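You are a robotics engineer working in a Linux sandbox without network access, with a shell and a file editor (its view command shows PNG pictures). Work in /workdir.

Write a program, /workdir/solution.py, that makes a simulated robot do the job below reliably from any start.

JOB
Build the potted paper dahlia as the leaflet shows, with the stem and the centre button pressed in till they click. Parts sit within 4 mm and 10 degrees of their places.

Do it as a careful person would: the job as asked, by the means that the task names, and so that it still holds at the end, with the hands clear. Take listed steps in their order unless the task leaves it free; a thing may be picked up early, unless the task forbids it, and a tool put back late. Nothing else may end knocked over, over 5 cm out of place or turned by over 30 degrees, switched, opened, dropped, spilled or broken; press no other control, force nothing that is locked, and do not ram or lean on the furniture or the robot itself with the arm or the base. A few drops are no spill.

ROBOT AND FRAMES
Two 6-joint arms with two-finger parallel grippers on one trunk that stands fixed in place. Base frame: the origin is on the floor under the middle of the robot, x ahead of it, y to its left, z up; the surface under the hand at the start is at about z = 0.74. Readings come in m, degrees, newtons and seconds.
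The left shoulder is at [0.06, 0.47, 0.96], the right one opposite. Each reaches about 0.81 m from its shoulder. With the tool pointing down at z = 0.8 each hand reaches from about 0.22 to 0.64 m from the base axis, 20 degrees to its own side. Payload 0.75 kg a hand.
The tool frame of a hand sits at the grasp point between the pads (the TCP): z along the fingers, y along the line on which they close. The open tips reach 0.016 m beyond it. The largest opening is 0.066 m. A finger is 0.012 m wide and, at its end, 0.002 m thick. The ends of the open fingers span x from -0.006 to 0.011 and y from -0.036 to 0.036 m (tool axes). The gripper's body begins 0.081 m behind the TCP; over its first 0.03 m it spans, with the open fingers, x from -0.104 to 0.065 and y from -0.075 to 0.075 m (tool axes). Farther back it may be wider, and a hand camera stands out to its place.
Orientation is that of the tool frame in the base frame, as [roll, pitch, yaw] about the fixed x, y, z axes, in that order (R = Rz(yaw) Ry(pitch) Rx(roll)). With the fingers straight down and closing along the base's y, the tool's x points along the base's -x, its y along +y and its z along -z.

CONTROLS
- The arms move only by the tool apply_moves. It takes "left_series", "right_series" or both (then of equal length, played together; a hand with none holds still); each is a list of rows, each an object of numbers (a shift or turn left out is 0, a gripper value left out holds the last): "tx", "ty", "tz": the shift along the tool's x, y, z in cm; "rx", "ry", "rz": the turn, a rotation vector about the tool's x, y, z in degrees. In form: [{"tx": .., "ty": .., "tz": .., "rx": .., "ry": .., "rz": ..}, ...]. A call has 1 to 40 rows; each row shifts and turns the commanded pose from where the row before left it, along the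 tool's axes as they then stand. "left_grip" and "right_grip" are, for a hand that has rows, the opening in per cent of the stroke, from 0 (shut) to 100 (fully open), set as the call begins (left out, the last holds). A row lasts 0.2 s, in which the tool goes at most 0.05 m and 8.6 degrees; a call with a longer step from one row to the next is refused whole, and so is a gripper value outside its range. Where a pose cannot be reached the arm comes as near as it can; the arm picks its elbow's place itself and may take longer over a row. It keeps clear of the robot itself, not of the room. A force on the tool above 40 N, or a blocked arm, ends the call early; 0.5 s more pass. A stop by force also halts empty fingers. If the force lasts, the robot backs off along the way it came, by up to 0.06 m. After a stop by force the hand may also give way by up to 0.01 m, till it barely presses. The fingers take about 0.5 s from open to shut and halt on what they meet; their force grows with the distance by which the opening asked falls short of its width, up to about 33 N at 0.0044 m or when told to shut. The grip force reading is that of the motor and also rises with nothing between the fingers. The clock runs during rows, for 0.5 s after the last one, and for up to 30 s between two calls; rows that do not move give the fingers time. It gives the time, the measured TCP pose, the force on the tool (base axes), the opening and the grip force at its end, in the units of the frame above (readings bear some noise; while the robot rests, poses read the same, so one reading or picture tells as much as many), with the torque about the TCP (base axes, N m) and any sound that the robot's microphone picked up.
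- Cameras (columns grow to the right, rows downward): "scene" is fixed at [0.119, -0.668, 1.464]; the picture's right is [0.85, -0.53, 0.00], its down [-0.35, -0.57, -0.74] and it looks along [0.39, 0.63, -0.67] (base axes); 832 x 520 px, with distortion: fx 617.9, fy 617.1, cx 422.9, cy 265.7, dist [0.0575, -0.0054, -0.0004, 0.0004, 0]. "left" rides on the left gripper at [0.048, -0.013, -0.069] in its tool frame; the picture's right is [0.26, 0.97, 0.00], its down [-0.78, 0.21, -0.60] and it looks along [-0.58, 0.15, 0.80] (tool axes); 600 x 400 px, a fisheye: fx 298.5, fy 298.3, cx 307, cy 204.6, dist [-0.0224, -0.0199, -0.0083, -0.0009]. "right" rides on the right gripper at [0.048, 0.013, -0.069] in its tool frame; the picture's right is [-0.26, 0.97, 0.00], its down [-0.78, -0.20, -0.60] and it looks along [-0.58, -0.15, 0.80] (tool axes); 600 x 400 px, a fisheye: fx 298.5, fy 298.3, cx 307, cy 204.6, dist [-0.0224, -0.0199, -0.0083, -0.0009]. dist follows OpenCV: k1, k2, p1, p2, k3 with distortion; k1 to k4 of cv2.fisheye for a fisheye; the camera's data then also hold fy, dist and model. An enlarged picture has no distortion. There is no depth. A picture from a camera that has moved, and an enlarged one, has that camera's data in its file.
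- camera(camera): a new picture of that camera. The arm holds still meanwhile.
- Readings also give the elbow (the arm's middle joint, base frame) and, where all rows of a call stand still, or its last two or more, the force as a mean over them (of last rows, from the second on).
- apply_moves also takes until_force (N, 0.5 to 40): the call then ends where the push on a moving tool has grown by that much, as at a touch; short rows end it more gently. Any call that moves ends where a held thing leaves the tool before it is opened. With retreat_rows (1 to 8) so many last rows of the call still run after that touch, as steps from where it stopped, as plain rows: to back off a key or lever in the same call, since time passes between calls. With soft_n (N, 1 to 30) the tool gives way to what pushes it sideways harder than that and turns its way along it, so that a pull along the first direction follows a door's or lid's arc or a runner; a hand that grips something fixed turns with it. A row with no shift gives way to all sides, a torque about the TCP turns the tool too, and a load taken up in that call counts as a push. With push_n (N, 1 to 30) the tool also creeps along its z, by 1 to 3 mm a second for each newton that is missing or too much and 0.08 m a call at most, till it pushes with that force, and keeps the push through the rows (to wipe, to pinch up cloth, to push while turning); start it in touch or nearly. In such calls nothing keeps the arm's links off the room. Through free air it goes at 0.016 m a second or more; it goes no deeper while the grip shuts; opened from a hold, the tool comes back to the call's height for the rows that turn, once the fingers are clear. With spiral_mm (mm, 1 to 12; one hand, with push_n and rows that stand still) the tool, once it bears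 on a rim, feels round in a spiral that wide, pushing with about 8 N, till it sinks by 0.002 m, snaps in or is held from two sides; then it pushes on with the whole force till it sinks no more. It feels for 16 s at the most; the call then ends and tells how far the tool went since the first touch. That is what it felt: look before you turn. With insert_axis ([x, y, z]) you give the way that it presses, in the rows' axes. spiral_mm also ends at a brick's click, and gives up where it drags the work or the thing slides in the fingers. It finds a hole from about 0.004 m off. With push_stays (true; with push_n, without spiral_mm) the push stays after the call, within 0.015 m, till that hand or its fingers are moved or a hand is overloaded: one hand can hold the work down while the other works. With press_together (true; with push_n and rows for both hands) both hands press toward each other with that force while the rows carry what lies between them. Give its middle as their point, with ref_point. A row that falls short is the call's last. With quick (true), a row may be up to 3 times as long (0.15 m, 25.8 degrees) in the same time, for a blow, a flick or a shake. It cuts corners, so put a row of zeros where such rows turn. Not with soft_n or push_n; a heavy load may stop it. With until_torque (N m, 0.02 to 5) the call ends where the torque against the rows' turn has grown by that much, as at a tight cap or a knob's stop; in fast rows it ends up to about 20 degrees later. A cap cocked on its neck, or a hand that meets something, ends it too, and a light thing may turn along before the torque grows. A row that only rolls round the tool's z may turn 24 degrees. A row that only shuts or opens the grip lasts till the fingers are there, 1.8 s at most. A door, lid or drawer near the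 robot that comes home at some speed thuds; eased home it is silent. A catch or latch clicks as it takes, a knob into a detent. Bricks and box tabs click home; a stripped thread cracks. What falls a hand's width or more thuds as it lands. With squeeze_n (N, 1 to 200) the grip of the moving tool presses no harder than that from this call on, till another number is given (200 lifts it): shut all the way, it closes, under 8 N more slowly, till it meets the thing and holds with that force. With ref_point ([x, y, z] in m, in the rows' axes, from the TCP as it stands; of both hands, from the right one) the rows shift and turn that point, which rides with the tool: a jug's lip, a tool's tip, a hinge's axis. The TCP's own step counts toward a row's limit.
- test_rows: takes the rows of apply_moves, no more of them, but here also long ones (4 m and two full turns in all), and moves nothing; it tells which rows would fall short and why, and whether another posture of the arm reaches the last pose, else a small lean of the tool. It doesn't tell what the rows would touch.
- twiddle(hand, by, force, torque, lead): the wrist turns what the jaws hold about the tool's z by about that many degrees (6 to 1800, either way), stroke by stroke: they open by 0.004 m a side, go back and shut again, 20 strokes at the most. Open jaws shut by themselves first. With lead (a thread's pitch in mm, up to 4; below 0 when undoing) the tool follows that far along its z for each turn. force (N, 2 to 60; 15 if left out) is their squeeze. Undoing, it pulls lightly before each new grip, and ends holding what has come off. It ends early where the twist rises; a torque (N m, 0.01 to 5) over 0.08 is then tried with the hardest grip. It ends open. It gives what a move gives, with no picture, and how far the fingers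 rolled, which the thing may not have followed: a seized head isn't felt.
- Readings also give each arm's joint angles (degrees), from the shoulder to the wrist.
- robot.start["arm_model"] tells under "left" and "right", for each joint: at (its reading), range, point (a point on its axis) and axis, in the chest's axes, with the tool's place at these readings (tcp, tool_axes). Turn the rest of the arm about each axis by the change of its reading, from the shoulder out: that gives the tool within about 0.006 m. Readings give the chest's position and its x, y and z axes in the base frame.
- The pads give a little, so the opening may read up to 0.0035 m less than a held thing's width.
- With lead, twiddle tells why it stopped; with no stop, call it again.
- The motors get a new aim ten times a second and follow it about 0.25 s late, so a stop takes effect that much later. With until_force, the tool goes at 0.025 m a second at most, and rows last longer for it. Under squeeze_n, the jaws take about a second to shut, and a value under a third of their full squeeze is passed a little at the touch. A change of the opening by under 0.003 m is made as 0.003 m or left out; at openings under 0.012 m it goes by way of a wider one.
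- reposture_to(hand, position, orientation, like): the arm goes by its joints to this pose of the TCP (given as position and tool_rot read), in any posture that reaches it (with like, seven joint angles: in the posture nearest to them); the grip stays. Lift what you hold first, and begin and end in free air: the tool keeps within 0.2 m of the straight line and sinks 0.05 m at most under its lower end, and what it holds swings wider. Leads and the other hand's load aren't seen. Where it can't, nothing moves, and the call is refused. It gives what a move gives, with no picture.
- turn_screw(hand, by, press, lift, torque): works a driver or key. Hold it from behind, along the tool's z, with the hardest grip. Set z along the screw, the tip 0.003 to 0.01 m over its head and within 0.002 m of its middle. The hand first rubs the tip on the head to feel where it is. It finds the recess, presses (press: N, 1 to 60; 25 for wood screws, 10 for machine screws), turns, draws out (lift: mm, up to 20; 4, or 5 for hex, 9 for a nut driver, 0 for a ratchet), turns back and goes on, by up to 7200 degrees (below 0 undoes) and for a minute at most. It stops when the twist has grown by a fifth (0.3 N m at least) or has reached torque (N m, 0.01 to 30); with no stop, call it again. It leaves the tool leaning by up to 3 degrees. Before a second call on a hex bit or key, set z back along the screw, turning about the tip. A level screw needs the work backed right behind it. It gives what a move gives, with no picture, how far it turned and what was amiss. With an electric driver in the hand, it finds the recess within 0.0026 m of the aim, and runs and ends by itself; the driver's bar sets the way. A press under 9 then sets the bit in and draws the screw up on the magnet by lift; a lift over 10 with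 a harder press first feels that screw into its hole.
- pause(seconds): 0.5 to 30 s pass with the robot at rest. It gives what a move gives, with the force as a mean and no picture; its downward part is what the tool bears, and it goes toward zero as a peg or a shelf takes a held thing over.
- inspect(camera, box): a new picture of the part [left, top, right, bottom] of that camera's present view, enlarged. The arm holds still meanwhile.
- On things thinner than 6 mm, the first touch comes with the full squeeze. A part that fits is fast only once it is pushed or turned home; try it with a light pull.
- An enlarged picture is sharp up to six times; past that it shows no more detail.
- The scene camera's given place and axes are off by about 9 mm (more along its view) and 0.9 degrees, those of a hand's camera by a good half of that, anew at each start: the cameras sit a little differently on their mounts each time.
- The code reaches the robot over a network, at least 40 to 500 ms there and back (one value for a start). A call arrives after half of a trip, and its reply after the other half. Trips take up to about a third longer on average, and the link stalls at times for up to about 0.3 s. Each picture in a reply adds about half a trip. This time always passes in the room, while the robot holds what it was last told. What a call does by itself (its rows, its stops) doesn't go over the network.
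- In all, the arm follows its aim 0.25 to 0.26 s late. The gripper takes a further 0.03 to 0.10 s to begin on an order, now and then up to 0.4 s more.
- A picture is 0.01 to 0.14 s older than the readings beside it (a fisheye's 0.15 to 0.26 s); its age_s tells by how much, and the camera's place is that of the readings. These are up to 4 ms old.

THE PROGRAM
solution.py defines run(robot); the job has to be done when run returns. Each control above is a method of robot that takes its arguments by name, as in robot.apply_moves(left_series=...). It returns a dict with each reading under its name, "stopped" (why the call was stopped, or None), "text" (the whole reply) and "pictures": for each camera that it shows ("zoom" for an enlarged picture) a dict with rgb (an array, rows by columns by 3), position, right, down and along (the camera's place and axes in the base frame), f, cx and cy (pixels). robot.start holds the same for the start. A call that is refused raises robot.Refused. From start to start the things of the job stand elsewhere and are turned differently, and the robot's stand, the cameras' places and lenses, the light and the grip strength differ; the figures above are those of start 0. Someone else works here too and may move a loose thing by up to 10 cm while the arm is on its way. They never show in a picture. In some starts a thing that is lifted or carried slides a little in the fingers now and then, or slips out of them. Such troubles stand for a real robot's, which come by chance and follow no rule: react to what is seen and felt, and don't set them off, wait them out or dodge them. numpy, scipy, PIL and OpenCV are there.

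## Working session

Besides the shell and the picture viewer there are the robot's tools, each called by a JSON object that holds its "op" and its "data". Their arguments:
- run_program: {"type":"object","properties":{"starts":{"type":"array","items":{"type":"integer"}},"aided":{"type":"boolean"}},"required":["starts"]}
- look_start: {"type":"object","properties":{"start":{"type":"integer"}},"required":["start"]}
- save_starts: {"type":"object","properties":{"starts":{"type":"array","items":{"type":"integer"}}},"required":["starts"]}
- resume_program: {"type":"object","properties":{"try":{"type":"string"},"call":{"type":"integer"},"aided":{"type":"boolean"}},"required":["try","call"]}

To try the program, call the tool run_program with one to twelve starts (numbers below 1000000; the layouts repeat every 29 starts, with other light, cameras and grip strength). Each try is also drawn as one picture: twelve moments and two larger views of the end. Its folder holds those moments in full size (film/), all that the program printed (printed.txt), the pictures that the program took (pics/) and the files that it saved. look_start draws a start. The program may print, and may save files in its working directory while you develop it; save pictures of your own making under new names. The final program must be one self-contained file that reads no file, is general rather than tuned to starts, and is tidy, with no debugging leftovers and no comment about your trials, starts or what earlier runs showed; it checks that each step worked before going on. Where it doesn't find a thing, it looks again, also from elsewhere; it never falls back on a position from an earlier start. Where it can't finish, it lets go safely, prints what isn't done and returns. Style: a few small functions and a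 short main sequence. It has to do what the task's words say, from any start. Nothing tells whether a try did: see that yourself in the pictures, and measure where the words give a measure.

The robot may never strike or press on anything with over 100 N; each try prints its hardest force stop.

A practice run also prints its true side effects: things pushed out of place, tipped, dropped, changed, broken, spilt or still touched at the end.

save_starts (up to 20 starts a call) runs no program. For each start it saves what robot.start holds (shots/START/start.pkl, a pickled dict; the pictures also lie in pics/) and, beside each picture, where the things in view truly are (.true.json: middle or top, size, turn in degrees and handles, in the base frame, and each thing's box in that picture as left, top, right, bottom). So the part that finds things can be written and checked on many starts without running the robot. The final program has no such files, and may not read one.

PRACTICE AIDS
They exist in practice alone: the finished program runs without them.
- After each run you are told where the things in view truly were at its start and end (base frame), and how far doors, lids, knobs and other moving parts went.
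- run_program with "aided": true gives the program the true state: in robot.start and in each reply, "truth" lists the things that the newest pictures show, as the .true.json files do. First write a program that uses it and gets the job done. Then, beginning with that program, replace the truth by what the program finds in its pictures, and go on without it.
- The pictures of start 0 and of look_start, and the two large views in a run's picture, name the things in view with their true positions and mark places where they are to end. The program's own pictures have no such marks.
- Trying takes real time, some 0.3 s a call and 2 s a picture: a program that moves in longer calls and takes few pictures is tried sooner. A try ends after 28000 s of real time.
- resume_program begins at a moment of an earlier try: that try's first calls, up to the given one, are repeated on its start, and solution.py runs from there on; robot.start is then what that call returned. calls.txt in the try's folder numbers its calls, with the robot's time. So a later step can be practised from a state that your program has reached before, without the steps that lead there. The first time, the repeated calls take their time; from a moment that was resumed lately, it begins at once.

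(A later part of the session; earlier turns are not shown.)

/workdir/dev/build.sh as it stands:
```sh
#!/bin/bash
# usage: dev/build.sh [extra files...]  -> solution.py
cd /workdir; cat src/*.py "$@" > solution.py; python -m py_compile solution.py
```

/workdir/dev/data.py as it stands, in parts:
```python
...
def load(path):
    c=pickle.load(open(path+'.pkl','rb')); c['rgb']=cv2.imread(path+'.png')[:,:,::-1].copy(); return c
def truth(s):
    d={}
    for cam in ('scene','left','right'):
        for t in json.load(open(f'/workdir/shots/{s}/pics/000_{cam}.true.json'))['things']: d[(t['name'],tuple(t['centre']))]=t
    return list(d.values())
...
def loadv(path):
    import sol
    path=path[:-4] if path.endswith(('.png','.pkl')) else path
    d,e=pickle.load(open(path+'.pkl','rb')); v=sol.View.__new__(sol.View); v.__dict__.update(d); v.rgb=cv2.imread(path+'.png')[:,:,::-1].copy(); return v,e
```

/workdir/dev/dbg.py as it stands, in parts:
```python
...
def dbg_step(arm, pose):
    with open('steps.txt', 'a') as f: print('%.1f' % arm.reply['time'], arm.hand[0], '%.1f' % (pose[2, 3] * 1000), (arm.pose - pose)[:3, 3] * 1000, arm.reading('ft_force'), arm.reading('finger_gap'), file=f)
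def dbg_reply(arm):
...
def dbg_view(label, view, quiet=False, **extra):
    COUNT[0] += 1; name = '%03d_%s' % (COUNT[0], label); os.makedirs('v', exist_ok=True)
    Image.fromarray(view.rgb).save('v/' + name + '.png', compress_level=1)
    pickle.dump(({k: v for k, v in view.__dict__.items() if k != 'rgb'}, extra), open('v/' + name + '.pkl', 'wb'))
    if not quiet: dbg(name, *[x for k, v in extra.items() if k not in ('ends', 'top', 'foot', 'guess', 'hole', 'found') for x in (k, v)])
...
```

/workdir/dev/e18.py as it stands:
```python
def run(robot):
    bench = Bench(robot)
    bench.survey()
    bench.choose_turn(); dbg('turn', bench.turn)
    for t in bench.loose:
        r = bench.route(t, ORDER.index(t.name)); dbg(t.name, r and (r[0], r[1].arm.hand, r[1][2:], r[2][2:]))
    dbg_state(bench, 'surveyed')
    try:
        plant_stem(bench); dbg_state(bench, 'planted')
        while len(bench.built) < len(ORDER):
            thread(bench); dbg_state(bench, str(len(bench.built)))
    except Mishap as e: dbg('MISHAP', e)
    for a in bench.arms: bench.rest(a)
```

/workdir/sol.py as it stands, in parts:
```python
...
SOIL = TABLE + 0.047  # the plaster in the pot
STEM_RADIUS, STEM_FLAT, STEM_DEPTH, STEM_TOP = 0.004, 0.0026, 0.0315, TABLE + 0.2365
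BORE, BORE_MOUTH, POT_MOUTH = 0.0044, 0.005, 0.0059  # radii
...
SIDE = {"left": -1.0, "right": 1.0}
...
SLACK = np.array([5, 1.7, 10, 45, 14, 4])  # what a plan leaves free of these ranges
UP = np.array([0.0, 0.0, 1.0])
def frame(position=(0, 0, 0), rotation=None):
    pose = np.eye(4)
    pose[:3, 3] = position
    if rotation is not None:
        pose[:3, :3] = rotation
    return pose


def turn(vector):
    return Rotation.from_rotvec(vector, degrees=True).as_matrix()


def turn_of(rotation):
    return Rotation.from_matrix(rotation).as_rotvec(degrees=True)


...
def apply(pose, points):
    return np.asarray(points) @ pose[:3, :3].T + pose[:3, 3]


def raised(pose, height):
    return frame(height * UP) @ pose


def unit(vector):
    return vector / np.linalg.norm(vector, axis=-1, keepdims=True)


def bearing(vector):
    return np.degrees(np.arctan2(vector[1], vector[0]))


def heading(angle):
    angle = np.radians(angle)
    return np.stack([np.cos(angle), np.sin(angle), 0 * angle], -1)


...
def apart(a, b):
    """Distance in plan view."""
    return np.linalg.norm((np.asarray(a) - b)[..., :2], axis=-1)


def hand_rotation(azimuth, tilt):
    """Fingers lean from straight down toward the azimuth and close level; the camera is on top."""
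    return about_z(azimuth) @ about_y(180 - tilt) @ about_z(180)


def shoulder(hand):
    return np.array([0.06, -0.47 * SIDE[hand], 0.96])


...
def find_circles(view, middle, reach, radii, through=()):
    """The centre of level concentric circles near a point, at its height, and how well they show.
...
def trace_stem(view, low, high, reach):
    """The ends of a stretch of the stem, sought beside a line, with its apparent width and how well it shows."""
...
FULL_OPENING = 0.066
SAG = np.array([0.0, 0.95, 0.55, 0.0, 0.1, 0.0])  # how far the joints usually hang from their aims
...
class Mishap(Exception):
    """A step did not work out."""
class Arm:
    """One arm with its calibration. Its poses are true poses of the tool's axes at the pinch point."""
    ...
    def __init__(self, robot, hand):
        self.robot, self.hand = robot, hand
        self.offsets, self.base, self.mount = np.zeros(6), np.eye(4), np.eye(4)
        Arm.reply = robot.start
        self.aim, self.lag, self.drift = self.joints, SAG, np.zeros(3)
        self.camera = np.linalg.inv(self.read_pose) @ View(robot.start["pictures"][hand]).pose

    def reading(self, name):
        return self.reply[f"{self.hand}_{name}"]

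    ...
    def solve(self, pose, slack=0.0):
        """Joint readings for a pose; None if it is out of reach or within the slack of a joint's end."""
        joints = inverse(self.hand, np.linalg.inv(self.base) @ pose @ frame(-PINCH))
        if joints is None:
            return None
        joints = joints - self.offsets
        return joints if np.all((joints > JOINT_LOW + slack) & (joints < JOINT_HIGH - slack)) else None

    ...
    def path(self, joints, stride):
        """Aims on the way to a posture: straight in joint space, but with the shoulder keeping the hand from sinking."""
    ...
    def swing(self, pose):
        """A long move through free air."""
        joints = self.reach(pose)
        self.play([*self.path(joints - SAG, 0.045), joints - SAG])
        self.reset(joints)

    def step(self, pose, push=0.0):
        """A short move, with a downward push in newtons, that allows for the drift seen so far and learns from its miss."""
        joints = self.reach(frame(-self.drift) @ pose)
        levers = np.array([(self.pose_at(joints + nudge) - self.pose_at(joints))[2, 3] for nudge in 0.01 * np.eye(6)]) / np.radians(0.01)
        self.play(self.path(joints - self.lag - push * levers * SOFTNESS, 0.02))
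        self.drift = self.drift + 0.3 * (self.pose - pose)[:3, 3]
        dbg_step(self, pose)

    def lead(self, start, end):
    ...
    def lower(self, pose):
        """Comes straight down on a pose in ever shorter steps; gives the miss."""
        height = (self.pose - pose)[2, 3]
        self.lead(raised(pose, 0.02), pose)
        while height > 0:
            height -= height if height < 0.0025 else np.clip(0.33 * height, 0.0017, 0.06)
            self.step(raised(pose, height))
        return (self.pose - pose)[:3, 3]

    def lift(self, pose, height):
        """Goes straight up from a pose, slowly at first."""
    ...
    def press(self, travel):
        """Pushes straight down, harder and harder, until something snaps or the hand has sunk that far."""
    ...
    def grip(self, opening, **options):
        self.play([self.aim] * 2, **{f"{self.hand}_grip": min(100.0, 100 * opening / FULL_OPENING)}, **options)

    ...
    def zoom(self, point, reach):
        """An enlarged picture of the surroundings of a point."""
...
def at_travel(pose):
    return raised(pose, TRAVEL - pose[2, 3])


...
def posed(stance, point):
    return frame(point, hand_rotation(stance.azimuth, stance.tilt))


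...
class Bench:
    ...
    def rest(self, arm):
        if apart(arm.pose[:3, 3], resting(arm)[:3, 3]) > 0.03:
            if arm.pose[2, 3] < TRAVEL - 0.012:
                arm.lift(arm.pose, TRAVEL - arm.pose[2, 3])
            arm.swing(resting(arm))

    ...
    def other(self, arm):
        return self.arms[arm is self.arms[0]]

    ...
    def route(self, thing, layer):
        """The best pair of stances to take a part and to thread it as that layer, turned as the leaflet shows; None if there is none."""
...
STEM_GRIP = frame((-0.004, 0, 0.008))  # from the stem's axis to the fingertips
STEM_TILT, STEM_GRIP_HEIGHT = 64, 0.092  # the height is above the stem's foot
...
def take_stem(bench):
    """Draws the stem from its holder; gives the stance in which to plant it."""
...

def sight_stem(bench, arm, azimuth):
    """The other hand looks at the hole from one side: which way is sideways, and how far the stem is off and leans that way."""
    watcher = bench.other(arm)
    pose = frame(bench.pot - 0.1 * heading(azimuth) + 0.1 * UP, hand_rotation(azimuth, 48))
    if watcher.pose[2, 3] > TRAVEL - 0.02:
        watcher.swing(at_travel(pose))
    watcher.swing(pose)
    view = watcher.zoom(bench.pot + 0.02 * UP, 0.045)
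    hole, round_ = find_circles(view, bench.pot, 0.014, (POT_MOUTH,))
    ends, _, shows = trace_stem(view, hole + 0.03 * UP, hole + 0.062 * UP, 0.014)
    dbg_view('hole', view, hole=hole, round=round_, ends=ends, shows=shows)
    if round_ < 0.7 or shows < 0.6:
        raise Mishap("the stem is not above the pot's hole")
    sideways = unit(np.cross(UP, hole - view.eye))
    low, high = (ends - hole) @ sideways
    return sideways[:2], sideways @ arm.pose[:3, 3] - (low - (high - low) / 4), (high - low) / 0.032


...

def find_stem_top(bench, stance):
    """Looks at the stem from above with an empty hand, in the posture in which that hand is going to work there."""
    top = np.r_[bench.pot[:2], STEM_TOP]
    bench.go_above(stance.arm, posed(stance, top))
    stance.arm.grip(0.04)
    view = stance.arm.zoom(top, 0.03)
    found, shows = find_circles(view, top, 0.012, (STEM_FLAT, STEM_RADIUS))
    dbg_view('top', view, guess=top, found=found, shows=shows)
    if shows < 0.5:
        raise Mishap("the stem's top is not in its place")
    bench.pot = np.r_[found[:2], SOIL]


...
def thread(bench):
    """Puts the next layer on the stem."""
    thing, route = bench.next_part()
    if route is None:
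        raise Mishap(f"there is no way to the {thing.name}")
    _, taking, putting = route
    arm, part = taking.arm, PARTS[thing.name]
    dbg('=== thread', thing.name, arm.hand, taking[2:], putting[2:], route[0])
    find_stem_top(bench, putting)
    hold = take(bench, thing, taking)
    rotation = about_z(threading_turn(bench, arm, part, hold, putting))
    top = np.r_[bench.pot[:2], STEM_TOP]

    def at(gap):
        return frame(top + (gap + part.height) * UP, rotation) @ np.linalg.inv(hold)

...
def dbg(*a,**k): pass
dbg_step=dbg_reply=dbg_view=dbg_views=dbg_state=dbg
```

View /workdir/view/a.png

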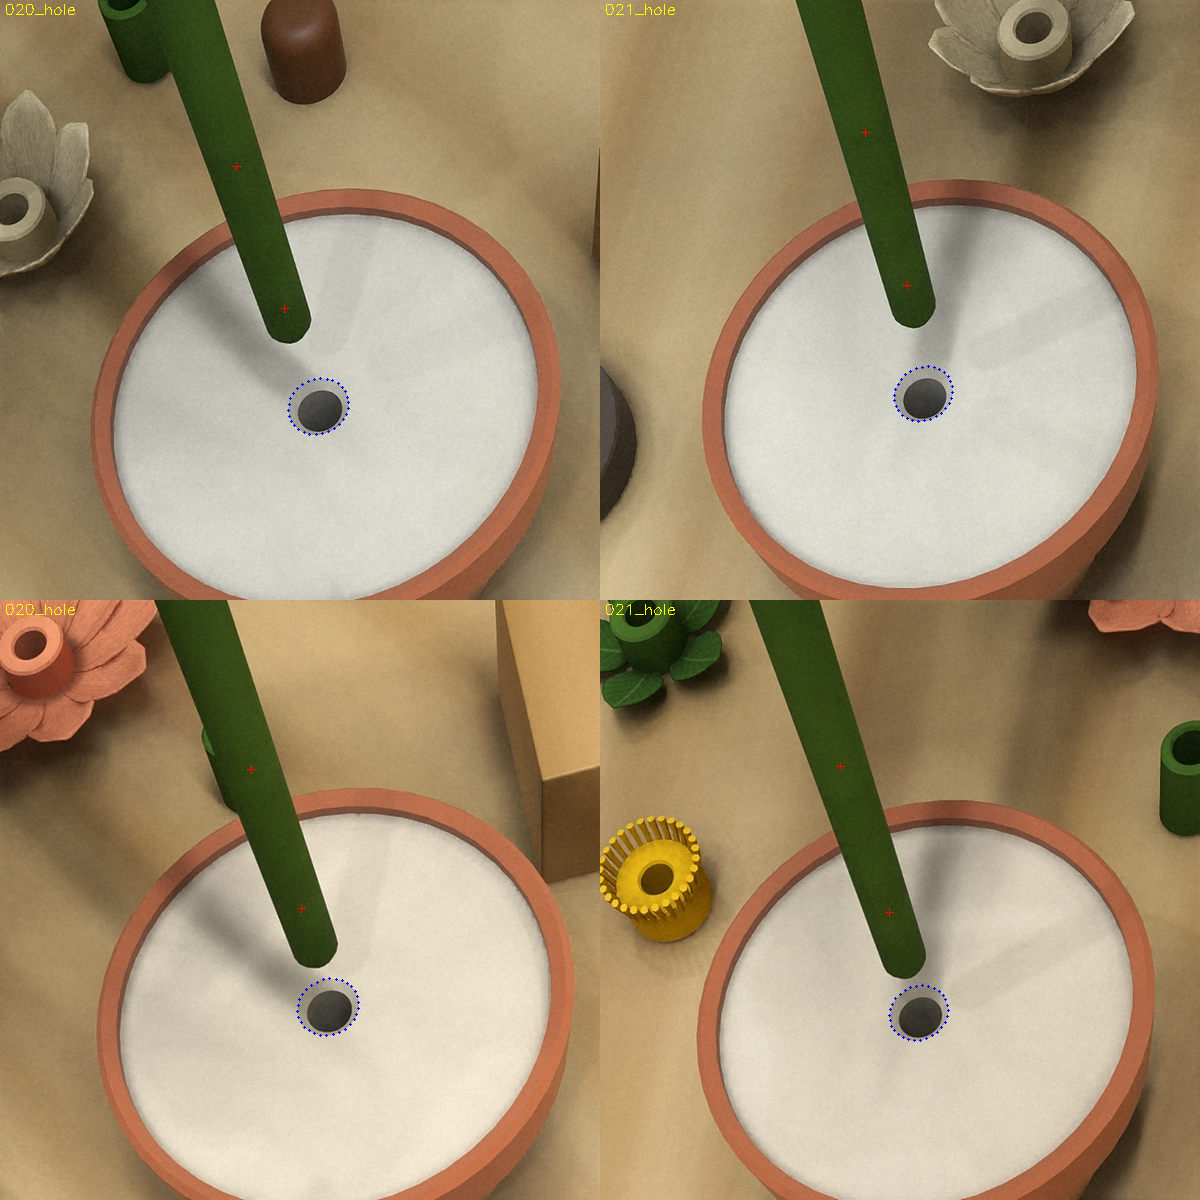

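```bash
cd /workdir; cat > dev/t14.py <<'E'
import sys; sys.path.insert(0,'/workdir/dev'); from data import *
from sol import *
np.set_printoptions(precision=2,suppress=True)
for s in (1,6):
    S=[];L=[];H=[]
    for n in (20,21):
        v,e=loadv(f'runs/023_start{s}/v/0{n}_hole'); hole,ends=e['hole'],e['ends']
        sw=unit(np.cross(UP,hole-v.eye)); low,high=(ends-hole)@sw
        print(s,n,'eye',v.eye*1000,'hole',hole*1000,'az',bearing(hole-v.eye),'low,high',low*1000,high*1000)
        S.append(sw[:2]);L.append(low-(high-low)/4);H.append((high-low)/.032)
    print('off',np.linalg.solve(S,L)*1000,'lean',np.degrees(np.linalg.solve(S,H)))
E
python dev/t14.py; sed -n 1,200p dev/e17.py
```

```text
1 20 eye [414.83 -97.42 989.36] hole [463.57  25.62 787.  ] az 68.38797997537945 low,high 0.49999999999988964 0.8999999999998972
1 21 eye [534.69 -90.07 984.97] hole [463.47  27.92 787.  ] az 121.11523989385324 low,high -2.8000000000000824 -2.9000000000000954
off [1.02 3.67] lean [-0.38  0.98]
6 20 eye [ 395.14 -137.59  987.29] hole [445.66 -21.49 787.  ] az 66.48251823924123 low,high -0.5500000000001015 0.34999999999990306
6 21 eye [ 511.61 -133.27  981.43] hole [443.96 -21.59 787.  ] az 121.20342543431168 low,high -0.7500000000001146 -0.8500000000001029
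off [0.85 0.  ] lean [-0.94  1.89]
def run(robot):
    arms, things, stem, leaflet = boot(robot)
    a, b = arms
    pot = [t for t in things if t.name == 'pot'][0].position
    p = np.r_[stem[1][:2], 0.84]; az = bearing(p - shoulder('left')) - 28
    HOLD = frame((-0.004, 0, 0.008))
    P = frame(p, hand_rotation(az, 64)) @ HOLD
    a.swing(raised(P, TRAVEL - P[2, 3])); a.lower(raised(P, 0.03)); v = a.look()
    ends, w, q = trace_stem(v, p - 0.03 * UP, p + 0.05 * UP, 0.012); ends = v.eye + (ends - v.eye) * 0.0078 / w.mean()
    p = ends[0] + (ends[1] - ends[0]) * (0.84 - ends[0, 2]) / (ends[1] - ends[0])[2]; log('stem', p * 1000, q)
    P = frame(p, hand_rotation(az, 64)) @ HOLD
    log('miss', a.lower(P) * 1000)
    a.grip(0, squeeze_n=200); log('shut', a.reading('finger_gap'), a.reading('grasp_force'), (a.pose - P)[:3, 3] * 1000)
    a.lift(P, 0.09)
    h = np.r_[pot[:2], 0.787]; az = bearing(h - shoulder('left')) - 28
    Q = frame(h + (0.84 - 0.748) * UP, hand_rotation(az, 64)) @ HOLD
    a.swing(raised(Q, 0.05)); a.lower(raised(Q, 0.022)); TRACE.clear()
    rows = []
    for n, sk in enumerate((12, 70)):
        az = bearing(h - shoulder('right')) + sk
        O = frame(h - 0.1 * heading(az) + 0.1 * UP, hand_rotation(az, 48))
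        if n == 0: b.swing(raised(O, TRAVEL - O[2, 3]))
        b.swing(O); v = b.zoom(h + 0.02 * UP, 0.04); keep(f'z{n}', b, hole=h)
        hole, sc = find_circles(v, h, 0.012, (0.0059,)); ends, w, q = trace_stem(v, hole + 0.028 * UP, hole + 0.06 * UP, 0.012)
        ac = unit(np.cross(UP, hole - v.eye)); u = (ends - hole) @ ac; lean = (u[1] - u[0]) / 0.032
        rows.append((ac[:2], ac @ a.pose[:3, 3] - (u[0] - 0.008 * lean), lean)); log('view', hole * 1000, sc, u * 1000, w * 1000, q, np.degrees(lean))
    N = np.array([r[0] for r in rows]); xy = np.linalg.solve(N, [r[1] for r in rows]); lean = np.linalg.solve(N, [r[2] for r in rows])
    Q[:2, 3] = xy; tip = np.r_[apply(Q, -HOLD[:3, 3])[:2], 0.787]
    Q = frame(tip, turn(np.degrees(np.cross(np.r_[lean, 0], UP)))) @ frame(-tip) @ Q; log('lean', np.degrees(lean), Q[:3, 3] * 1000)
    log('miss', a.lower(raised(Q, 0.004)) * 1000); b.zoom(h + 0.02 * UP, 0.04); keep('z2', b, hole=h); trace('hover')
    sag = a.solve(raised(Q, 0.004)) - a.aim; z = 0.004; L = []
    for n in range(45):
        z = (a.pose - Q)[2, 3] - 0.003; goal = a.solve(raised(Q, z))
        a.play([goal - sag]); sag = sag + 0.4 * (a.joints - goal)
        extra = {k: v for k, v in a.reply.items() if not k.startswith(('left', 'right', 'chest', 'pictures', 'text', 'time'))}
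        log(n, (a.pose - Q)[:3, 3] * 1000, turn_of(a.pose[:3, :3] @ Q[:3, :3].T), a.reading('ft_force'), a.joints - a.aim, extra)
        L.append((a.aim, a.joints, a.reading('ft_force'), a.reading('moment'), a.pose))
        if 'click' in a.reply['text'] or a.reading('ft_force')[2] > 26 or a.reply['stopped']: break
    log(a.reply['text']); pickle.dump(L, open('log.pkl', 'wb'))
    b.zoom(h + 0.02 * UP, 0.04); keep('z3', b, hole=h)
    G = a.pose; a.play(np.linspace(a.aim, a.joints - SAG, 4)[1:]); log('relaxed', (a.pose - Q)[:3, 3] * 1000, a.reading('ft_force'))
    a.grip(0.066); b.zoom(h + 0.02 * UP, 0.04); keep('z4', b, hole=h)
    b.swing(raised(O, TRAVEL - O[2, 3])); rest(b)
    a.drift = np.zeros(3); a.lift(G, TRAVEL - G[2, 3]); rest(a)
```

```bash
cd /workdir; cat dev/t13.py | head -40; cat > dev/t15.py <<'E'
import sys; sys.path.insert(0,'/workdir/dev'); from data import *
from sol import *
class R: start=pickle.load(open('/workdir/shots/0/start.pkl','rb'))
arm=Arm(R,'right')
for s in range(20):
    pot=np.array([t['centre'] for t in truth(s) if 'pot' in t['name']][0]); pot[2]=SOIL
    out=[]
    for back,tilt,z in ((0.13,44,1.025),(0.13,36,1.025),(0.16,44,1.025),(0.12,44,.97)):
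        ok=[k for k in range(8,120,2) if arm.solve(frame(np.r_[(pot-back*heading(bearing(pot-shoulder('right'))+k))[:2],z],hand_rotation(bearing(pot-shoulder('right'))+k,tilt)),SLACK) is not None]
        out.append((ok[0],ok[-1]) if ok else None)
    print(s,pot[:2].round(3),round(apart(pot,shoulder('right')),3),out)
E
python dev/t15.py
```

```text
import sys,time; sys.path.insert(0,'dev')
from data import *
from sol import *
import sol
def bench_of(s):
    class R: start=pickle.load(open('shots/0/start.pkl','rb'))
    b=Bench.__new__(Bench); b.arms=[Arm(R,h) for h in SIDE]; b.built=[]; b.planted=False; b.loose=[]; b.turn=90
    for t in truth(s):
        n=NAME.get(t['name']); c=np.array(t['centre'])
        if n=='pot': b.pot=np.r_[c[:2],SOIL]
        elif n=='stem': b.holder=np.r_[c[:2],TABLE]
        elif n: b.loose.append(Thing(n,np.r_[c[:2],TABLE+PARTS[n].height],t['yaw'],9))
    a=bearing(b.holder); m=b.holder+0.08*heading(a*0)
    b.leaflet=np.array([[*(m+(back+0.012)*heading(0.)+al*heading(90.))[:2],0.014,TABLE+1.73*(back+0.012)] for back in np.arange(0,.15,.02) for al in np.arange(-.24,.25,.02)])
    return b
if __name__=='__main__':
  for s in map(int,sys.argv[1:]):
    b=bench_of(s); t=time.time(); b.choose_turn(); o=[]; t1=time.time()-t
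    for th in b.loose:
        r=b.route(th,ORDER.index(th.name) if th.name!='sleeve' else 5)
        if not r: o.append(f'NO {th.name} d={apart(th.position,b.pot):.2f} takes {len(b.ways_to(th,THREADING_TILTS,ORDER.index(th.name)))}/{len(b.ways_to(th,THREADING_TILTS+OTHER_TILTS))}')
        elif r[0]>2.2: o.append(f'{th.name} {r[0]:.1f}')
    print(s,len(b.loose),'turn',b.turn,'%.0fs %.0fs'%(t1,time.time()-t),o,flush=True)
0 [ 0.351 -0.052] 0.509 [(8, 82), (8, 82), (8, 78), (8, 88)]
1 [0.457 0.021] 0.631 [(8, 62), (8, 60), (8, 62), (8, 66)]
2 [0.509 0.08 ] 0.71 [(8, 46), (8, 42), (8, 48), (8, 50)]
3 [0.434 0.071] 0.658 [(8, 56), (8, 54), (8, 58), (8, 60)]
4 [ 0.446 -0.053] 0.568 [(8, 72), (8, 72), (8, 72), (8, 78)]
5 [0.341 0.105] 0.64 [(8, 60), (8, 58), (8, 60), (8, 64)]
6 [ 0.445 -0.025] 0.588 [(8, 70), (8, 68), (8, 68), (8, 74)]
7 [0.393 0.154] 0.707 [(8, 46), (8, 42), (8, 48), (8, 50)]
8 [0.38  0.092] 0.647 [(8, 58), (8, 56), (8, 58), (8, 62)]
9 [ 0.445 -0.025] 0.588 [(8, 70), (8, 68), (8, 68), (8, 74)]
10 [0.494 0.061] 0.686 [(8, 52), (8, 48), (8, 52), (8, 54)]
11 [0.454 0.099] 0.692 [(8, 50), (8, 46), (8, 52), (8, 54)]
12 [ 0.422 -0.032] 0.568 [(8, 72), (8, 72), (8, 72), (8, 78)]
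13 [0.477 0.074] 0.685 [(8, 52), (8, 48), (8, 52), (8, 54)]
14 [ 0.46  -0.068] 0.567 [(8, 74), (8, 72), (8, 72), (8, 78)]
15 [0.492 0.077] 0.697 [(8, 48), (8, 46), (8, 50), (8, 52)]
16 [0.445 0.125] 0.709 [(8, 46), (8, 42), (8, 48), (8, 50)]
17 [ 0.467 -0.014] 0.611 [(8, 66), (8, 64), (8, 64), (8, 70)]
18 [0.461 0.056] 0.661 [(8, 56), (8, 54), (8, 56), (8, 60)]
19 [0.365 0.005] 0.564 [(8, 74), (8, 72), (8, 72), (8, 78)]
```

```bash
cd /workdir; python - <<'E'
import re
p='src/40_arm.py'; s=open(p).read()
s=s.replace("""        self.aim, self.lag, self.drift = self.joints, SAG, np.zeros(3)
        self.camera""","""        self.aim, self.lag, self.drift = self.joints, SAG, np.zeros(3)
        self.focus = np.zeros(3)  # the point, in the hand's axes, that short moves steer
        self.camera""")
s=s.replace("""        self.drift = self.drift + 0.3 * (self.pose - pose)[:3, 3]
        dbg_step(self, pose)
""","""        self.drift = self.drift + 0.3 * self.miss(pose)
        dbg_step(self, pose)

    def miss(self, pose):
        return apply(self.pose - pose, self.focus)
""")
s=s.replace("""        return (self.pose - pose)[:3, 3]

    def lift""","""        return self.miss(pose)

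    def lift""")
open(p,'w').write(s)
p='src/80_steps.py'; s=open(p).read()
a=s.index('def sight_stem'); b=s.index('def find_stem_top')
s=s[:a]+'''def sight_stem(bench, watcher, skew):
    """Looks at the hole from one side: which way is sideways, and how far the stem's foot is off and the stem leans that way."""
    azimuth = bearing(bench.pot - shoulder(watcher.hand)) + skew
    watcher.swing(at_travel(frame(bench.pot - 0.14 * heading(azimuth), hand_rotation(azimuth, 44))))
    view = watcher.zoom(bench.pot + 0.025 * UP, 0.05)
    hole, round_ = find_circles(view, bench.pot, 0.014, (POT_MOUTH,))
    ends, _, shows = trace_stem(view, hole + 0.034 * UP, hole + 0.074 * UP, 0.014)
    dbg_view('hole', view, hole=hole, round=round_, ends=ends, shows=shows)
    if round_ < 0.7 or shows < 0.6:
        raise Mishap("the stem is not above the pot's hole")
    sideways = unit(np.cross(UP, hole - view.eye))
    low, high = (ends - hole) @ sideways
    return sideways[:2], low - (high - low) / 4, (high - low) / 0.04


def enter_hole(bench, arm, hold):
    """Sets the held stem's foot into the hole, guided by the other hand's camera; gives the pose for the foot in the hole's mouth."""
    watcher, pose = bench.other(arm), frame(bench.pot) @ np.linalg.inv(hold)
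    for _ in range(3):
        arm.lower(raised(pose, 0.026))
        sights = []
        for skew in (-30, 30) if watcher.aim[5] > 0 else (30, -30):
            sideways, off, lean = sight_stem(bench, watcher, skew)
            sights.append((sideways, sideways @ (arm.pose @ hold)[:2, 3] - off, lean))
        sideways, places, leans = map(np.array, zip(*sights))
        hole = np.r_[np.linalg.solve(sideways, places), SOIL]
        upright = turn(np.degrees(np.cross(np.r_[np.linalg.solve(sideways, leans), 0], UP)))
        pose = frame(hole, upright @ (arm.pose @ hold)[:3, :3]) @ np.linalg.inv(hold)
        dbg('hole', (hole - bench.pot) * 1000, turn_of(upright))
        arm.lift(raised(pose, 0.03), 0.02)
        arm.lower(raised(pose, 0.01))
        arm.lower(raised(pose, 0.004))
        arm.lower(raised(pose, -0.002))
        if arm.lower(raised(pose, -0.008))[2] < 0.003:
            return frame(arm.miss(pose) * (1, 1, 0)) @ pose
        arm.drift[2] = 0.0
        arm.lift(pose, 0.05)
    raise Mishap("the stem does not enter the hole")


def plant_stem(bench):
    put = take_stem(bench)
    arm, hold = put.arm, np.linalg.inv(posed(put, STEM_GRIP_HEIGHT * UP) @ STEM_GRIP)
    arm.swing(frame(bench.pot + 0.06 * UP) @ np.linalg.inv(hold))
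    arm.focus = hold[:3, 3]
    pose = enter_hole(bench, arm, hold)
    arm.lower(raised(pose, 0.005 - STEM_DEPTH))
    clicked = arm.press(0.016)
    dbg('planted', clicked, arm.miss(pose) * 1000)
    bench.planted, bench.pot = True, (pose @ hold)[:3, 3]
    arm.focus = np.zeros(3)
    arm.grip(FULL_OPENING)
    bench.rest(arm)


'''+s[b:]
open(p,'w').write(s)
p='dev/dbg.py'; s=open(p).read()
s=s.replace("(arm.pose - pose)[:3, 3] * 1000, arm.reading('ft_force')","arm.miss(pose) * 1000, turn_of(arm.pose[:3,:3] @ pose[:3,:3].T), arm.reading('ft_force')")
open(p,'w').write(s)
p='dev/e18.py'; s=open(p).read()
s=s.replace("dbg(t.name, r and (r[0], r[1].arm.hand, r[1][2:], r[2][2:]))","r or dbg(t.name, 'NO ROUTE')")
open(p,'w').write(s)
p='src/80_steps.py'; s=open(p).read()
s=s.replace("taking[2:], putting[2:], route[0])","*taking[2:], *putting[2:], route[0])")
open(p,'w').write(s)
E
python - <<'E'
import sys; sys.path.insert(0,'/workdir/dev'); from data import *
from sol import *
class R: start=pickle.load(open('/workdir/shots/0/start.pkl','rb'))
for h in SIDE:
  a=Arm(R,h); p=np.array([.45,0,1.025])
  for k in (-30,30): print(h,k,a.solve(frame(p,hand_rotation(bearing(p-shoulder(h))+k,44))).round())
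E
dev/build.sh dev/dbg.py dev/e18.py
```

```text
left -30 [ 42.  27.  67.  32.  54. 130.]
left 30 [  59.   27.   67.  -32.   54. -130.]
right -30 [  59.   27.   67.  -32.   54. -130.]
right 30 [ 42.  27.  67.  32.  54. 130.]
```

```bash
cd /workdir; sed -i 's/for skew in (-30, 30) if watcher.aim\[5\] > 0 else (30, -30):/for skew in np.array([30, -30]) * np.sign(watcher.aim[5] * SIDE[watcher.hand]):/' src/80_steps.py; dev/build.sh dev/dbg.py dev/e18.py
```

```text
(no output)
```

{"op": "run_program", "data": {"starts": [1,6,12]}}

```text
start 1: the program ran to its end; ended at 423 s after 379 calls; force stops 1, the hardest at 40 N; side effects: dh leaves large is still touched; picture: runs/024_start1/film.png
truly, at the start (base frame, m): weighted clay pot middle [0.457, 0.021, 0.765], turned -91.0 degrees; felt soil disc middle [0.342, 0.018, 0.745], turned 107.0 degrees; stem sleeve middle [0.339, -0.105, 0.75], turned -48.0 degrees; large leaf pair middle [0.582, 0.194, 0.746], turned 86.0 degrees; stem sleeve middle [0.497, 0.161, 0.75], turned -167.0 degrees; small leaf pair middle [0.466, -0.249, 0.746], turned -102.0 degrees; stem sleeve middle [0.267, -0.013, 0.75], turned -40.0 degrees; star calyx middle [0.258, 0.078, 0.746], turned 108.0 degrees; crimson petal ring middle [0.353, 0.26, 0.745], turned -83.0 degrees; dark pink petal ring middle [0.621, -0.246, 0.746], turned 10.0 degrees; rose pink petal ring middle [0.294, -0.222, 0.748], turned -95.0 degrees; coral petal ring middle [0.486, 0.266, 0.749], turned -2.0 degrees; peach petal ring middle [0.494, -0.127, 0.749], turned -163.0 degrees; cream petal ring middle [0.443, 0.144, 0.749], turned 81.0 degrees; stamen ring middle [0.269, -0.058, 0.745], turned -131.0 degrees; flower stem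 middle [0.567, 0.004, 0.858], turned -11.0 degrees
truly, at the end (base frame, m): weighted clay pot middle [0.457, 0.021, 0.765], turned -91.0 degrees; felt soil disc middle [0.457, 0.021, 0.795], turned 85.0 degrees; stem sleeve middle [0.339, -0.105, 0.75], turned -48.0 degrees; large leaf pair middle [0.245, 0.417, 1.061], turned 83.0 degrees; stem sleeve middle [0.497, 0.161, 0.75], turned -167.0 degrees; small leaf pair middle [0.466, -0.249, 0.746], turned -102.0 degrees; stem sleeve middle [0.456, 0.022, 0.811], turned -1.0 degrees; star calyx middle [0.258, 0.078, 0.746], turned 108.0 degrees; crimson petal ring middle [0.353, 0.26, 0.745], turned -83.0 degrees; dark pink petal ring middle [0.621, -0.246, 0.746], turned 10.0 degrees; rose pink petal ring middle [0.294, -0.222, 0.748], turned -95.0 degrees; coral petal ring middle [0.486, 0.266, 0.749], turned -2.0 degrees; peach petal ring middle [0.494, -0.127, 0.749], turned -163.0 degrees; cream petal ring middle [0.443, 0.144, 0.749], turned 81.0 degrees; stamen ring middle [0.269, -0.058, 0.745], turned -131.0 degrees; flower stem middle [0.457, 0.021, 0.866], turned -19.0 degrees

start 6: the program ran to its end; ended at 636 s after 604 calls; force stops 1, the hardest at 40 N; side effects: dh sleeve is still touched; picture: runs/024_start6/film.png
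truly, at the start (base frame, m): weighted clay pot middle [0.445, -0.025, 0.765], turned -90.0 degrees; felt soil disc middle [0.271, 0.013, 0.745], turned -118.0 degrees; stem sleeve middle [0.363, -0.083, 0.75], turned 3.0 degrees; large leaf pair middle [0.595, 0.241, 0.746], turned 82.0 degrees; stem sleeve middle [0.481, 0.064, 0.75], turned 131.0 degrees; small leaf pair middle [0.416, -0.275, 0.746], turned -90.0 degrees; stem sleeve middle [0.55, -0.091, 0.75], turned 114.0 degrees; star calyx middle [0.327, 0.1, 0.746], turned -94.0 degrees; crimson petal ring middle [0.322, 0.208, 0.745], turned -86.0 degrees; dark pink petal ring middle [0.531, -0.266, 0.746], turned 17.0 degrees; rose pink petal ring middle [0.3, -0.26, 0.748], turned -158.0 degrees; coral petal ring middle [0.465, 0.134, 0.749], turned 1.0 degrees; peach petal ring middle [0.454, -0.135, 0.749], turned -123.0 degrees; cream petal ring middle [0.289, -0.098, 0.749], turned 142.0 degrees; stamen ring middle [0.354, 0.026, 0.745], turned -39.0 degrees; flower stem middle [0.556, 0.0, 0.858], turned -31.0 degrees
truly, at the end (base frame, m): weighted clay pot middle [0.445, -0.025, 0.765], turned -89.0 degrees; felt soil disc middle [0.446, -0.025, 0.795], turned -168.0 degrees; stem sleeve middle [0.248, -0.42, 1.066], turned -31.0 degrees; large leaf pair middle [0.446, -0.025, 0.827], turned 50.0 degrees; stem sleeve middle [0.285, -0.02, 0.746], turned 145.0 degrees; small leaf pair middle [0.509, -0.06, 0.746], turned -156.0 degrees; stem sleeve middle [0.446, -0.025, 0.811], turned 137.0 degrees; star calyx middle [0.327, 0.1, 0.746], turned -94.0 degrees; crimson petal ring middle [0.322, 0.208, 0.745], turned -86.0 degrees; dark pink petal ring middle [0.531, -0.266, 0.746], turned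 17.0 degrees; rose pink petal ring middle [0.3, -0.26, 0.748], turned -158.0 degrees; coral petal ring middle [0.465, 0.134, 0.749], turned 1.0 degrees; peach petal ring middle [0.454, -0.135, 0.749], turned -123.0 degrees; cream petal ring middle [0.289, -0.098, 0.749], turned 142.0 degrees; stamen ring middle [0.354, 0.026, 0.745], turned -39.0 degrees; flower stem middle [0.445, -0.025, 0.866], turned -36.0 degrees

start 12: the program ran to its end; ended at 466 s after 377 calls; force stops 1, the hardest at 40 N; side effects: dh leaves large is still touched; picture: runs/024_start12/film.png
truly, at the start (base frame, m): weighted clay pot middle [0.422, -0.032, 0.765], turned 71.0 degrees; felt soil disc middle [0.299, -0.103, 0.745], turned 16.0 degrees; stem sleeve middle [0.296, 0.067, 0.75], turned -160.0 degrees; large leaf pair middle [0.534, 0.194, 0.746], turned -83.0 degrees; stem sleeve middle [0.529, -0.078, 0.75], turned 74.0 degrees; small leaf pair middle [0.389, -0.238, 0.746], turned -73.0 degrees; stem sleeve middle [0.474, 0.053, 0.75], turned 175.0 degrees; star calyx middle [0.217, -0.053, 0.746], turned -173.0 degrees; crimson petal ring middle [0.25, 0.197, 0.745], turned -110.0 degrees; dark pink petal ring middle [0.521, -0.325, 0.746], turned 158.0 degrees; rose pink petal ring middle [0.249, -0.23, 0.748], turned 160.0 degrees; coral petal ring middle [0.395, 0.244, 0.749], turned -170.0 degrees; peach petal ring middle [0.534, -0.152, 0.749], turned 168.0 degrees; cream petal ring middle [0.408, 0.147, 0.749], turned 16.0 degrees; stamen ring middle [0.364, -0.127, 0.745], turned 11.0 degrees; flower stem middle [0.557, 0.035, 0.858], turned 16.0 degrees
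truly, at the end (base frame, m): weighted clay pot middle [0.422, -0.032, 0.765], turned 71.0 degrees; felt soil disc middle [0.422, -0.033, 0.795], turned 31.0 degrees; stem sleeve middle [0.296, 0.067, 0.75], turned -160.0 degrees; large leaf pair middle [0.252, 0.421, 1.061], turned -85.0 degrees; stem sleeve middle [0.529, -0.078, 0.75], turned 74.0 degrees; small leaf pair middle [0.389, -0.238, 0.746], turned -73.0 degrees; stem sleeve middle [0.422, -0.032, 0.811], turned 170.0 degrees; star calyx middle [0.217, -0.053, 0.746], turned -173.0 degrees; crimson petal ring middle [0.25, 0.197, 0.745], turned -110.0 degrees; dark pink petal ring middle [0.521, -0.325, 0.746], turned 158.0 degrees; rose pink petal ring middle [0.249, -0.23, 0.748], turned 160.0 degrees; coral petal ring middle [0.395, 0.244, 0.749], turned -170.0 degrees; peach petal ring middle [0.534, -0.152, 0.749], turned 168.0 degrees; cream petal ring middle [0.408, 0.147, 0.749], turned 16.0 degrees; stamen ring middle [0.364, -0.127, 0.745], turned 11.0 degrees; flower stem middle [0.422, -0.032, 0.866], turned -7.0 degrees
```

```bash
cd /workdir; for s in 1 6 12; do echo "--- $s"; grep -v '^   ' runs/024_start$s/out.txt | cut -c1-170 | sed 's/shows/s/; s/through/thr/' | grep -v calibration; done
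```

```text
--- 1
71 survey [0.46 0.02 0.79] [0.57 0.01 0.74] 
71 turn 60
120 019_stem width 0.0074 s 0.9228
143 020_hole round 1.416 s 0.8525
153 021_hole round 1.471 s 0.8898
153 hole [-0.61 -2.86  0.  ] [ 1.42 -0.29  0.  ]
183 REPLY None snap
184 planted True [  3.13  -2.63 -29.77]
196 === thread felt disc left -25.26 30 -19.01 30 0.4876
212 022_top s 1.561
227 023_hover name felt disc s 2.127 off [-1.64  0.3  -0.76]
235 gripped 0.0535 [-0.56  0.48 -1.3 ]
238 024_hold s 2.057 thr 1.336 moved [ 0.68 -0.3   0.81]
245 turn 5.993 5.993 0
253 025_hold s 2.254 thr 1.593 moved [ 0.03 -0.02 -0.11]
253 026_bore gap 0.009 s 1.383 miss [-0.07 -0.26  1.56] off [-0.64 -1.46 -9.8 ] d [-0.8  0.1  0. ]
257 027_hold s 2.289 thr 0.9499 moved [0.   0.01 0.04]
257 028_bore gap 0.003 s 1.29 miss [ 0.33  0.   -1.12] off [-0.35 -1.54 -2.05] d [0.1 0.2 0. ]
259 029_hold s 2.448 thr 1.027 moved [-0.01 -0.03 -0.2 ]
259 030_bore gap -0.004 s 1.959 miss [-0.74 -1.09 -2.98] off [-0.15  0.36  7.31] d [-0.4  0.6  0. ]
268 release 5.821 60 [462.12  24.19 909.74]
269 REPLY None thud
275 === thread sleeve left -110 30 -76.86 30 0.2459
287 031_top s 1.255
304 032_hover name sleeve s 2.257 off [-0.44  0.74 -2.23]
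311 gripped 0.0124 [ 0.86 -1.    0.59]
315 033_hold s 2.135 thr 1.564 moved [ 0.45 -1.41  1.63]
321 turn 32.88 32.88 0
330 034_hold s 2.107 thr 1.582 moved [ 0.02  0.02 -2.01]
330 035_bore gap 0.009 s 1.22 miss [-0.17 -0.06  0.36] off [-1.71 -0.68 -7.47] d [-1.5  0.   0. ]
332 036_hold s 2.126 thr 1.537 moved [-0.02 -0.   -0.11]
332 037_bore gap 0.003 s 1.449 miss [-0.49  0.01 -1.85] off [-1.37 -0.36 -1.27] d [-1.4  0.5  0. ]
335 038_hold s 2.238 thr 0.9211 moved [-0.01 -0.   -0.1 ]
335 039_bore gap -0.004 s 1.898 miss [-0.2  -0.61 -0.45] off [-0.2  -0.32  4.49] d [0.1 0.  0. ]
343 release 32.35 60 [463.01  24.43 912.53]
350 === thread large leaves left 7.724 30 -18.8 30 0.1
361 040_top s 1.27
378 041_hover name large leaves s 2.361 off [-0.59  0.59 -0.78]
385 gripped 0.0151 [ 1.73  1.1  -0.16]
389 042_hold s 2.094 thr 1.578 moved [0.12 0.84 0.89]
395 turn 59.97 60 0.0004247
403 043_hold s 2.063 thr 1.165 moved [-0.02 -0.03 -0.24]
403 044_bore gap 0.009 s 0.6262 miss [0.56 0.34 0.47] off [-0.08 -2.97 -9.08] d [ 0.1 -1.2  0. ]
406 045_hold s 2.054 thr 1.195 moved [-0.   -0.01 -0.06]
406 046_bore gap 0.003 s 0.6021 miss [0.56 0.43 2.56] off [ 0.39 -1.75 -5.81] d [0.8 0.5 0. ]
410 047_hold s 2.054 thr 1.162 moved [-0.   -0.   -0.03]
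410 048_bore gap -0.004 s 1.204 miss [ 0.14 -0.29  3.43] off [ 0.57 -1.79  0.44] d [ 0.7 -0.3  0. ]
414 REPLY stopped in row 2 (left hand): the force on the tool passed its limit at 40 N (the readings are from after the stop); the commanded pose is now the measured one 
415 MISHAP the left arm was stopped
--- 6
72 survey [ 0.45 -0.02  0.79] [0.56 0.   0.74] 
72 turn 45
121 019_stem width 0.0078 s 0.891
145 020_hole round 1.524 s 0.899
155 021_hole round 1.497 s 0.9044
155 hole [-0.61  0.45  0.  ] [1.35 0.33 0.  ]
184 REPLY None snap
185 planted True [  2.35  -3.08 -33.95]
198 === thread felt disc right 110.5 30 78.51 30 0.2391
202 022_top s 1.758
218 023_hover name felt disc s 1.761 off [-0.64 -2.21 -0.45]
225 gripped 0.0533 [0.71 1.79 0.28]
229 024_hold s 1.75 thr 1.256 moved [ 1.47 -0.36  0.48]
236 turn -32.1 -32.1 0
244 025_hold s 1.979 thr 1.593 moved [-0.05  0.2  -0.41]
244 026_bore gap 0.009 s 1.292 miss [0.41 0.05 0.49] off [-1.17 -0.12 -9.97] d [-1.4  1.   0. ]
247 027_hold s 2.18 thr 1.52 moved [ 0.04 -0.    0.29]
247 028_bore gap 0.003 s 1.251 miss [-1.14  1.02 -1.94] off [ 0.07 -1.55 -2.32] d [-1.5  0.8  0. ]
250 029_hold s 2.167 thr 1.499 moved [-0.05  0.01 -0.38]
250 030_bore gap -0.004 s 1.329 miss [0.44 2.23 4.75] off [ 0.47 -1.26 -0.81] d [0.4 2.  0. ]
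259 release -32.28 45 [444.2  -24.23 908.13]
260 REPLY None thud
266 === thread sleeve right 63.92 30 78.31 30 0.2659
270 031_top s 1.302
286 032_hover name sleeve s 2.361 off [-1.86 -0.91  0.34]
294 gripped 0.0133 [1.82 0.17 0.7 ]
297 033_hold s 2.351 thr 1.764 moved [ 0.98 -1.77  0.04]
304 turn 14.36 14.36 0
311 034_hold s 2.021 thr 1.71 moved [-0.01  0.   -0.08]
311 035_bore gap 0.009 s 1.099 miss [ 1.12 -0.09 -0.65] off [-1.68 -1.44 -8.85] d [-1.3 -0.5  0. ]
314 036_hold s 2.074 thr 1.759 moved [0.   0.03 0.01]
314 037_bore gap 0.003 s 1.606 miss [-0.76 -0.06 -2.42] off [-0.36 -0.54 -1.29] d [-1.8  0.3  0. ]
317 038_hold s 2.162 thr 1.794 moved [-0.01  0.   -0.06]
317 039_bore gap -0.004 s 1.702 miss [-0.99 -0.52 -0.28] off [-0.22  0.57  3.55] d [-1.8  1.1  0. ]
326 release 14.13 45 [444.92 -23.01 914.35]
333 === thread large leaves left 12.19 30 -26.01 30 0.5095
350 040_top s 1.304
366 041_hover name large leaves s 2.366 off [-0.9  -1.54 -0.47]
374 gripped 0.0144 [ 1.13 -1.4   0.3 ]
377 042_hold s 2.004 thr 1.565 moved [ 1.72 -1.49  0.1 ]
384 turn 43.99 45 0.3312
393 043_hold s 2.03 thr 1.689 moved [ 0.09 -0.03 -0.29]
393 044_bore gap 0.009 s 1.29 miss [ 0.23  0.1  -1.59] off [ 0.16 -0.23 -7.59] d [-1.4 -0.6  0. ]
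395 045_hold s 2.032 thr 1.431 moved [-0.   -0.01 -0.07]
395 046_bore gap 0.003 s 0.8147 miss [1.52 1.64 1.64] off [-0.18 -1.19 -5.02] d [-0.5  0.   0. ]
399 047_hold s 2.167 thr 1.288 moved [ 0.02 -0.07 -0.57]
399 048_bore gap -0.004 s 2.289 miss [ 0.55  0.68 -2.  ] off [ 0.92 -0.17  6.42] d [-0.6 -0.1  0. ]
407 release 45.43 45 [443.9  -21.43 910.9 ]
414 === thread sleeve left -78.67 30 -66.06 30 0.9622
427 049_top s 1.527
443 050_hover name sleeve s 2.414 off [-2.15  1.47 -0.46]
450 gripped 0.0126 [ 0.98 -2.07  1.24]
453 051_hold s 2.389 thr 1.845 moved [ 0.39 -0.7  -0.09]
460 turn 12.72 12.72 0.1139
468 052_hold s 1.954 thr 1.326 moved [-0.   -0.   -0.04]
468 053_bore gap 0.009 s 0.5202 miss [ 0.13 -0.49 -0.65] off [-2.12  0.95 -8.53] d [-3.6  0.9  0. ]
471 054_hold s 1.953 thr 1.029 moved [-0.   -0.   -0.02]
471 055_bore gap 0.003 s 0.5601 miss [ 0.24 -0.39 -0.6 ] off [-1.76  0.66 -2.53] d [-3.5  0.8  0. ]
475 056_hold s 1.951 thr 0.9443 moved [-0.   -0.   -0.01]
475 057_bore gap -0.004 s 0.8135 miss [0.16 0.43 3.91] off [-1.77 -0.19 -0.3 ] d [-3.1  0.4  0. ]
478 REPLY None thud
485 release 11.88 45 [446.35 -22.36 913.09]
492 === thread small leaves right -26.96 30 17.15 30 0.4278
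509 058_top s 1.599
526 059_hover name small leaves s 2.276 off [-0.11 -0.63  0.24]
533 gripped 0.0144 [ 1.35  1.87 -0.2 ]
536 060_hold s 2.07 thr 1.57 moved [ 0.7   1.94 -0.07]
542 turn -45.87 315 0.01453
551 061_hold s 1.643 thr 0.8047 moved [-0.48 -0.19 -2.13]
551 062_bore gap 0.009 s 0.9469 miss [0.39 0.15 1.57] off [-1.86  0.79 -9.12] d [-1.7  1.9  0. ]
554 063_hold s 1.625 thr 0.8785 moved [-0.01  0.02 -0.13]
554 064_bore gap 0.003 s 0.7784 miss [ 0.12  0.06 -0.36] off [-1.48 -0.08 -2.19] d [-1.4  1.   0. ]
558 065_hold s 1.625 thr 0.9724 moved [0.01 0.01 0.25]
558 066_bore gap -0.004 s 0.7907 miss [1.11 0.54 3.73] off [-1.92  0.19 -0.63] d [-0.5  2.1  0. ]
566 release -45.31 135 [446.93 -28.19 906.63]
574 === thread sleeve right 5.134 30 19.73 30 1.036
577 067_top s 1.612
593 068_hover name sleeve s 2.291 off [-0.6  -0.74  0.39]
600 gripped 0.0133 [ 0.97  1.62 -0.25]
603 069_hold s 2.304 thr 1.673 moved [-0.01  1.16 -0.19]
610 turn 14.72 14.72 0
618 070_hold s 1.979 thr 1.142 moved [-0.01  0.03 -0.18]
618 071_bore gap 0.009 s 0.4289 miss [-0.7  -0.17 -1.97] off [-1.26  1.79 -7.75] d [-1.9  2.8  0. ]
620 072_hold s 1.966 thr 1.095 moved [-0.    0.01 -0.08]
620 073_bore gap 0.003 s 0.4411 miss [-0.59 -0.4   0.75] off [-1.32  1.72 -4.35] d [-1.6  2.6  0. ]
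623 074_hold s 1.803 thr 1.022 moved [0.74 0.31 1.11]
623 075_bore gap -0.004 s 0.7977 miss [2.25 0.94 1.83] off [1.47 1.02 0.29] d [1.9 2.8 0. ]
627 REPLY stopped in row 2 (right hand): the force on the tool passed its limit at 40 N (the readings are from after the stop); the commanded pose is now the measured one
628 MISHAP the right arm was stopped
--- 12
81 survey [ 0.42 -0.03  0.79] [0.55 0.03 0.74] 
81 turn 60
132 019_stem width 0.0075 s 0.9367
160 020_hole round 1.386 s 0.8617
170 021_hole round 1.454 s 0.8436
170 hole [-1.83 -0.38  0.  ] [ 1.55 -0.1   0.  ]
206 REPLY None snap
207 planted True [  1.65   0.04 -34.11]
221 === thread felt disc left -96.77 30 -80.78 30 0.2762
232 022_top s 1.706
249 023_hover name felt disc s 1.776 off [ 0.34  0.21 -0.54]
258 gripped 0.0494 [ 0.44 -2.15  0.7 ]
262 024_hold s 1.639 thr 1.292 moved [ 0.17 -0.38 -0.21]
270 turn 16.1 16.1 0.06006
279 025_hold s 2.011 thr 1.349 moved [ 0.14  0.02 -0.46]
279 026_bore gap 0.009 s 1.503 miss [0.36 0.42 0.12] off [-1.75 -0.74 -9.14] d [-0.6  0.3  0. ]
282 027_hold s 2.027 thr 1.345 moved [ 0.   -0.2   0.01]
282 028_bore gap 0.003 s 1.445 miss [-0.66  1.15 -0.23] off [-0.38 -0.79 -3.88] d [-0.1  1.   0. ]
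287 029_hold s 2.067 thr 1.077 moved [-0.01  0.   -0.09]
287 030_bore gap -0.004 s 2.275 miss [-0.81 -0.61 -2.42] off [0.29 0.41 5.46] d [0.1 0.  0. ]
297 release 15.73 60 [416.16 -34.71 909.29]
298 REPLY None thud
305 === thread sleeve left -74.56 30 -77.67 30 0.4457
310 031_top s 1.302
329 032_hover name sleeve s 2.347 off [-1.07  0.6   0.3 ]
337 gripped 0.0125 [ 1.03 -1.93  1.14]
341 033_hold s 2.285 thr 1.766 moved [ 0.28 -0.5  -0.41]
348 turn -3.141 -3.141 0
358 034_hold s 2.061 thr 1.65 moved [-0.02  0.   -0.12]
358 035_bore gap 0.009 s 1.206 miss [ 0.33 -0.06 -0.5 ] off [-2.35 -0.53 -9.12] d [-1.   0.1  0. ]
362 036_hold s 2.05 thr 1.636 moved [-0.    0.   -0.02]
362 037_bore gap 0.003 s 1.364 miss [-0.12 -0.3   0.55] off [-1.84  0.13 -4.69] d [-0.9  0.8  0. ]
366 038_hold s 2.192 thr 1.087 moved [-0.01  0.   -0.09]
366 039_bore gap -0.004 s 1.986 miss [-0.44 -0.41  0.55] off [-0.33 -0.1   2.5 ] d [0.  0.2 0. ]
376 release -3.12 60 [416.49 -34.87 914.19]
384 === thread large leaves left 10.43 30 -25.69 30 0.4036
395 040_top s 1.338
414 041_hover name large leaves s 2.235 off [-0.11 -0.12  0.59]
423 gripped 0.0154 [ 0.4  -2.1   0.53]
427 042_hold s 2.073 thr 1.687 moved [-0.06 -2.38  0.16]
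434 turn -119.2 240 0.1504
444 043_hold s 2.002 thr 1.609 moved [-0.02 -0.02 -0.24]
444 044_bore gap 0.009 s 1.159 miss [-0.13  0.12 -1.56] off [-1.84 -1.81 -8.08] d [-1.3 -0.4  0. ]
447 045_hold s 2.03 thr 1.169 moved [-0.01 -0.01 -0.09]
447 046_bore gap 0.003 s 0.8778 miss [ 0.13 -0.18  0.8 ] off [-1.71 -0.13 -4.3 ] d [-1.   1.2  0. ]
451 047_hold s 2.021 thr 0.8594 moved [0.02 0.02 0.19]
451 048_bore gap -0.004 s 0.9187 miss [1.78 0.3  3.3 ] off [-0.91 -1.61 -0.4 ] d [1.5 0.2 0. ]
455 REPLY stopped in row 2 (left hand): the force on the tool passed its limit at 40 N (the readings are from after the stop); the commanded pose is now the measured one 
456 MISHAP the left arm was stopped
```

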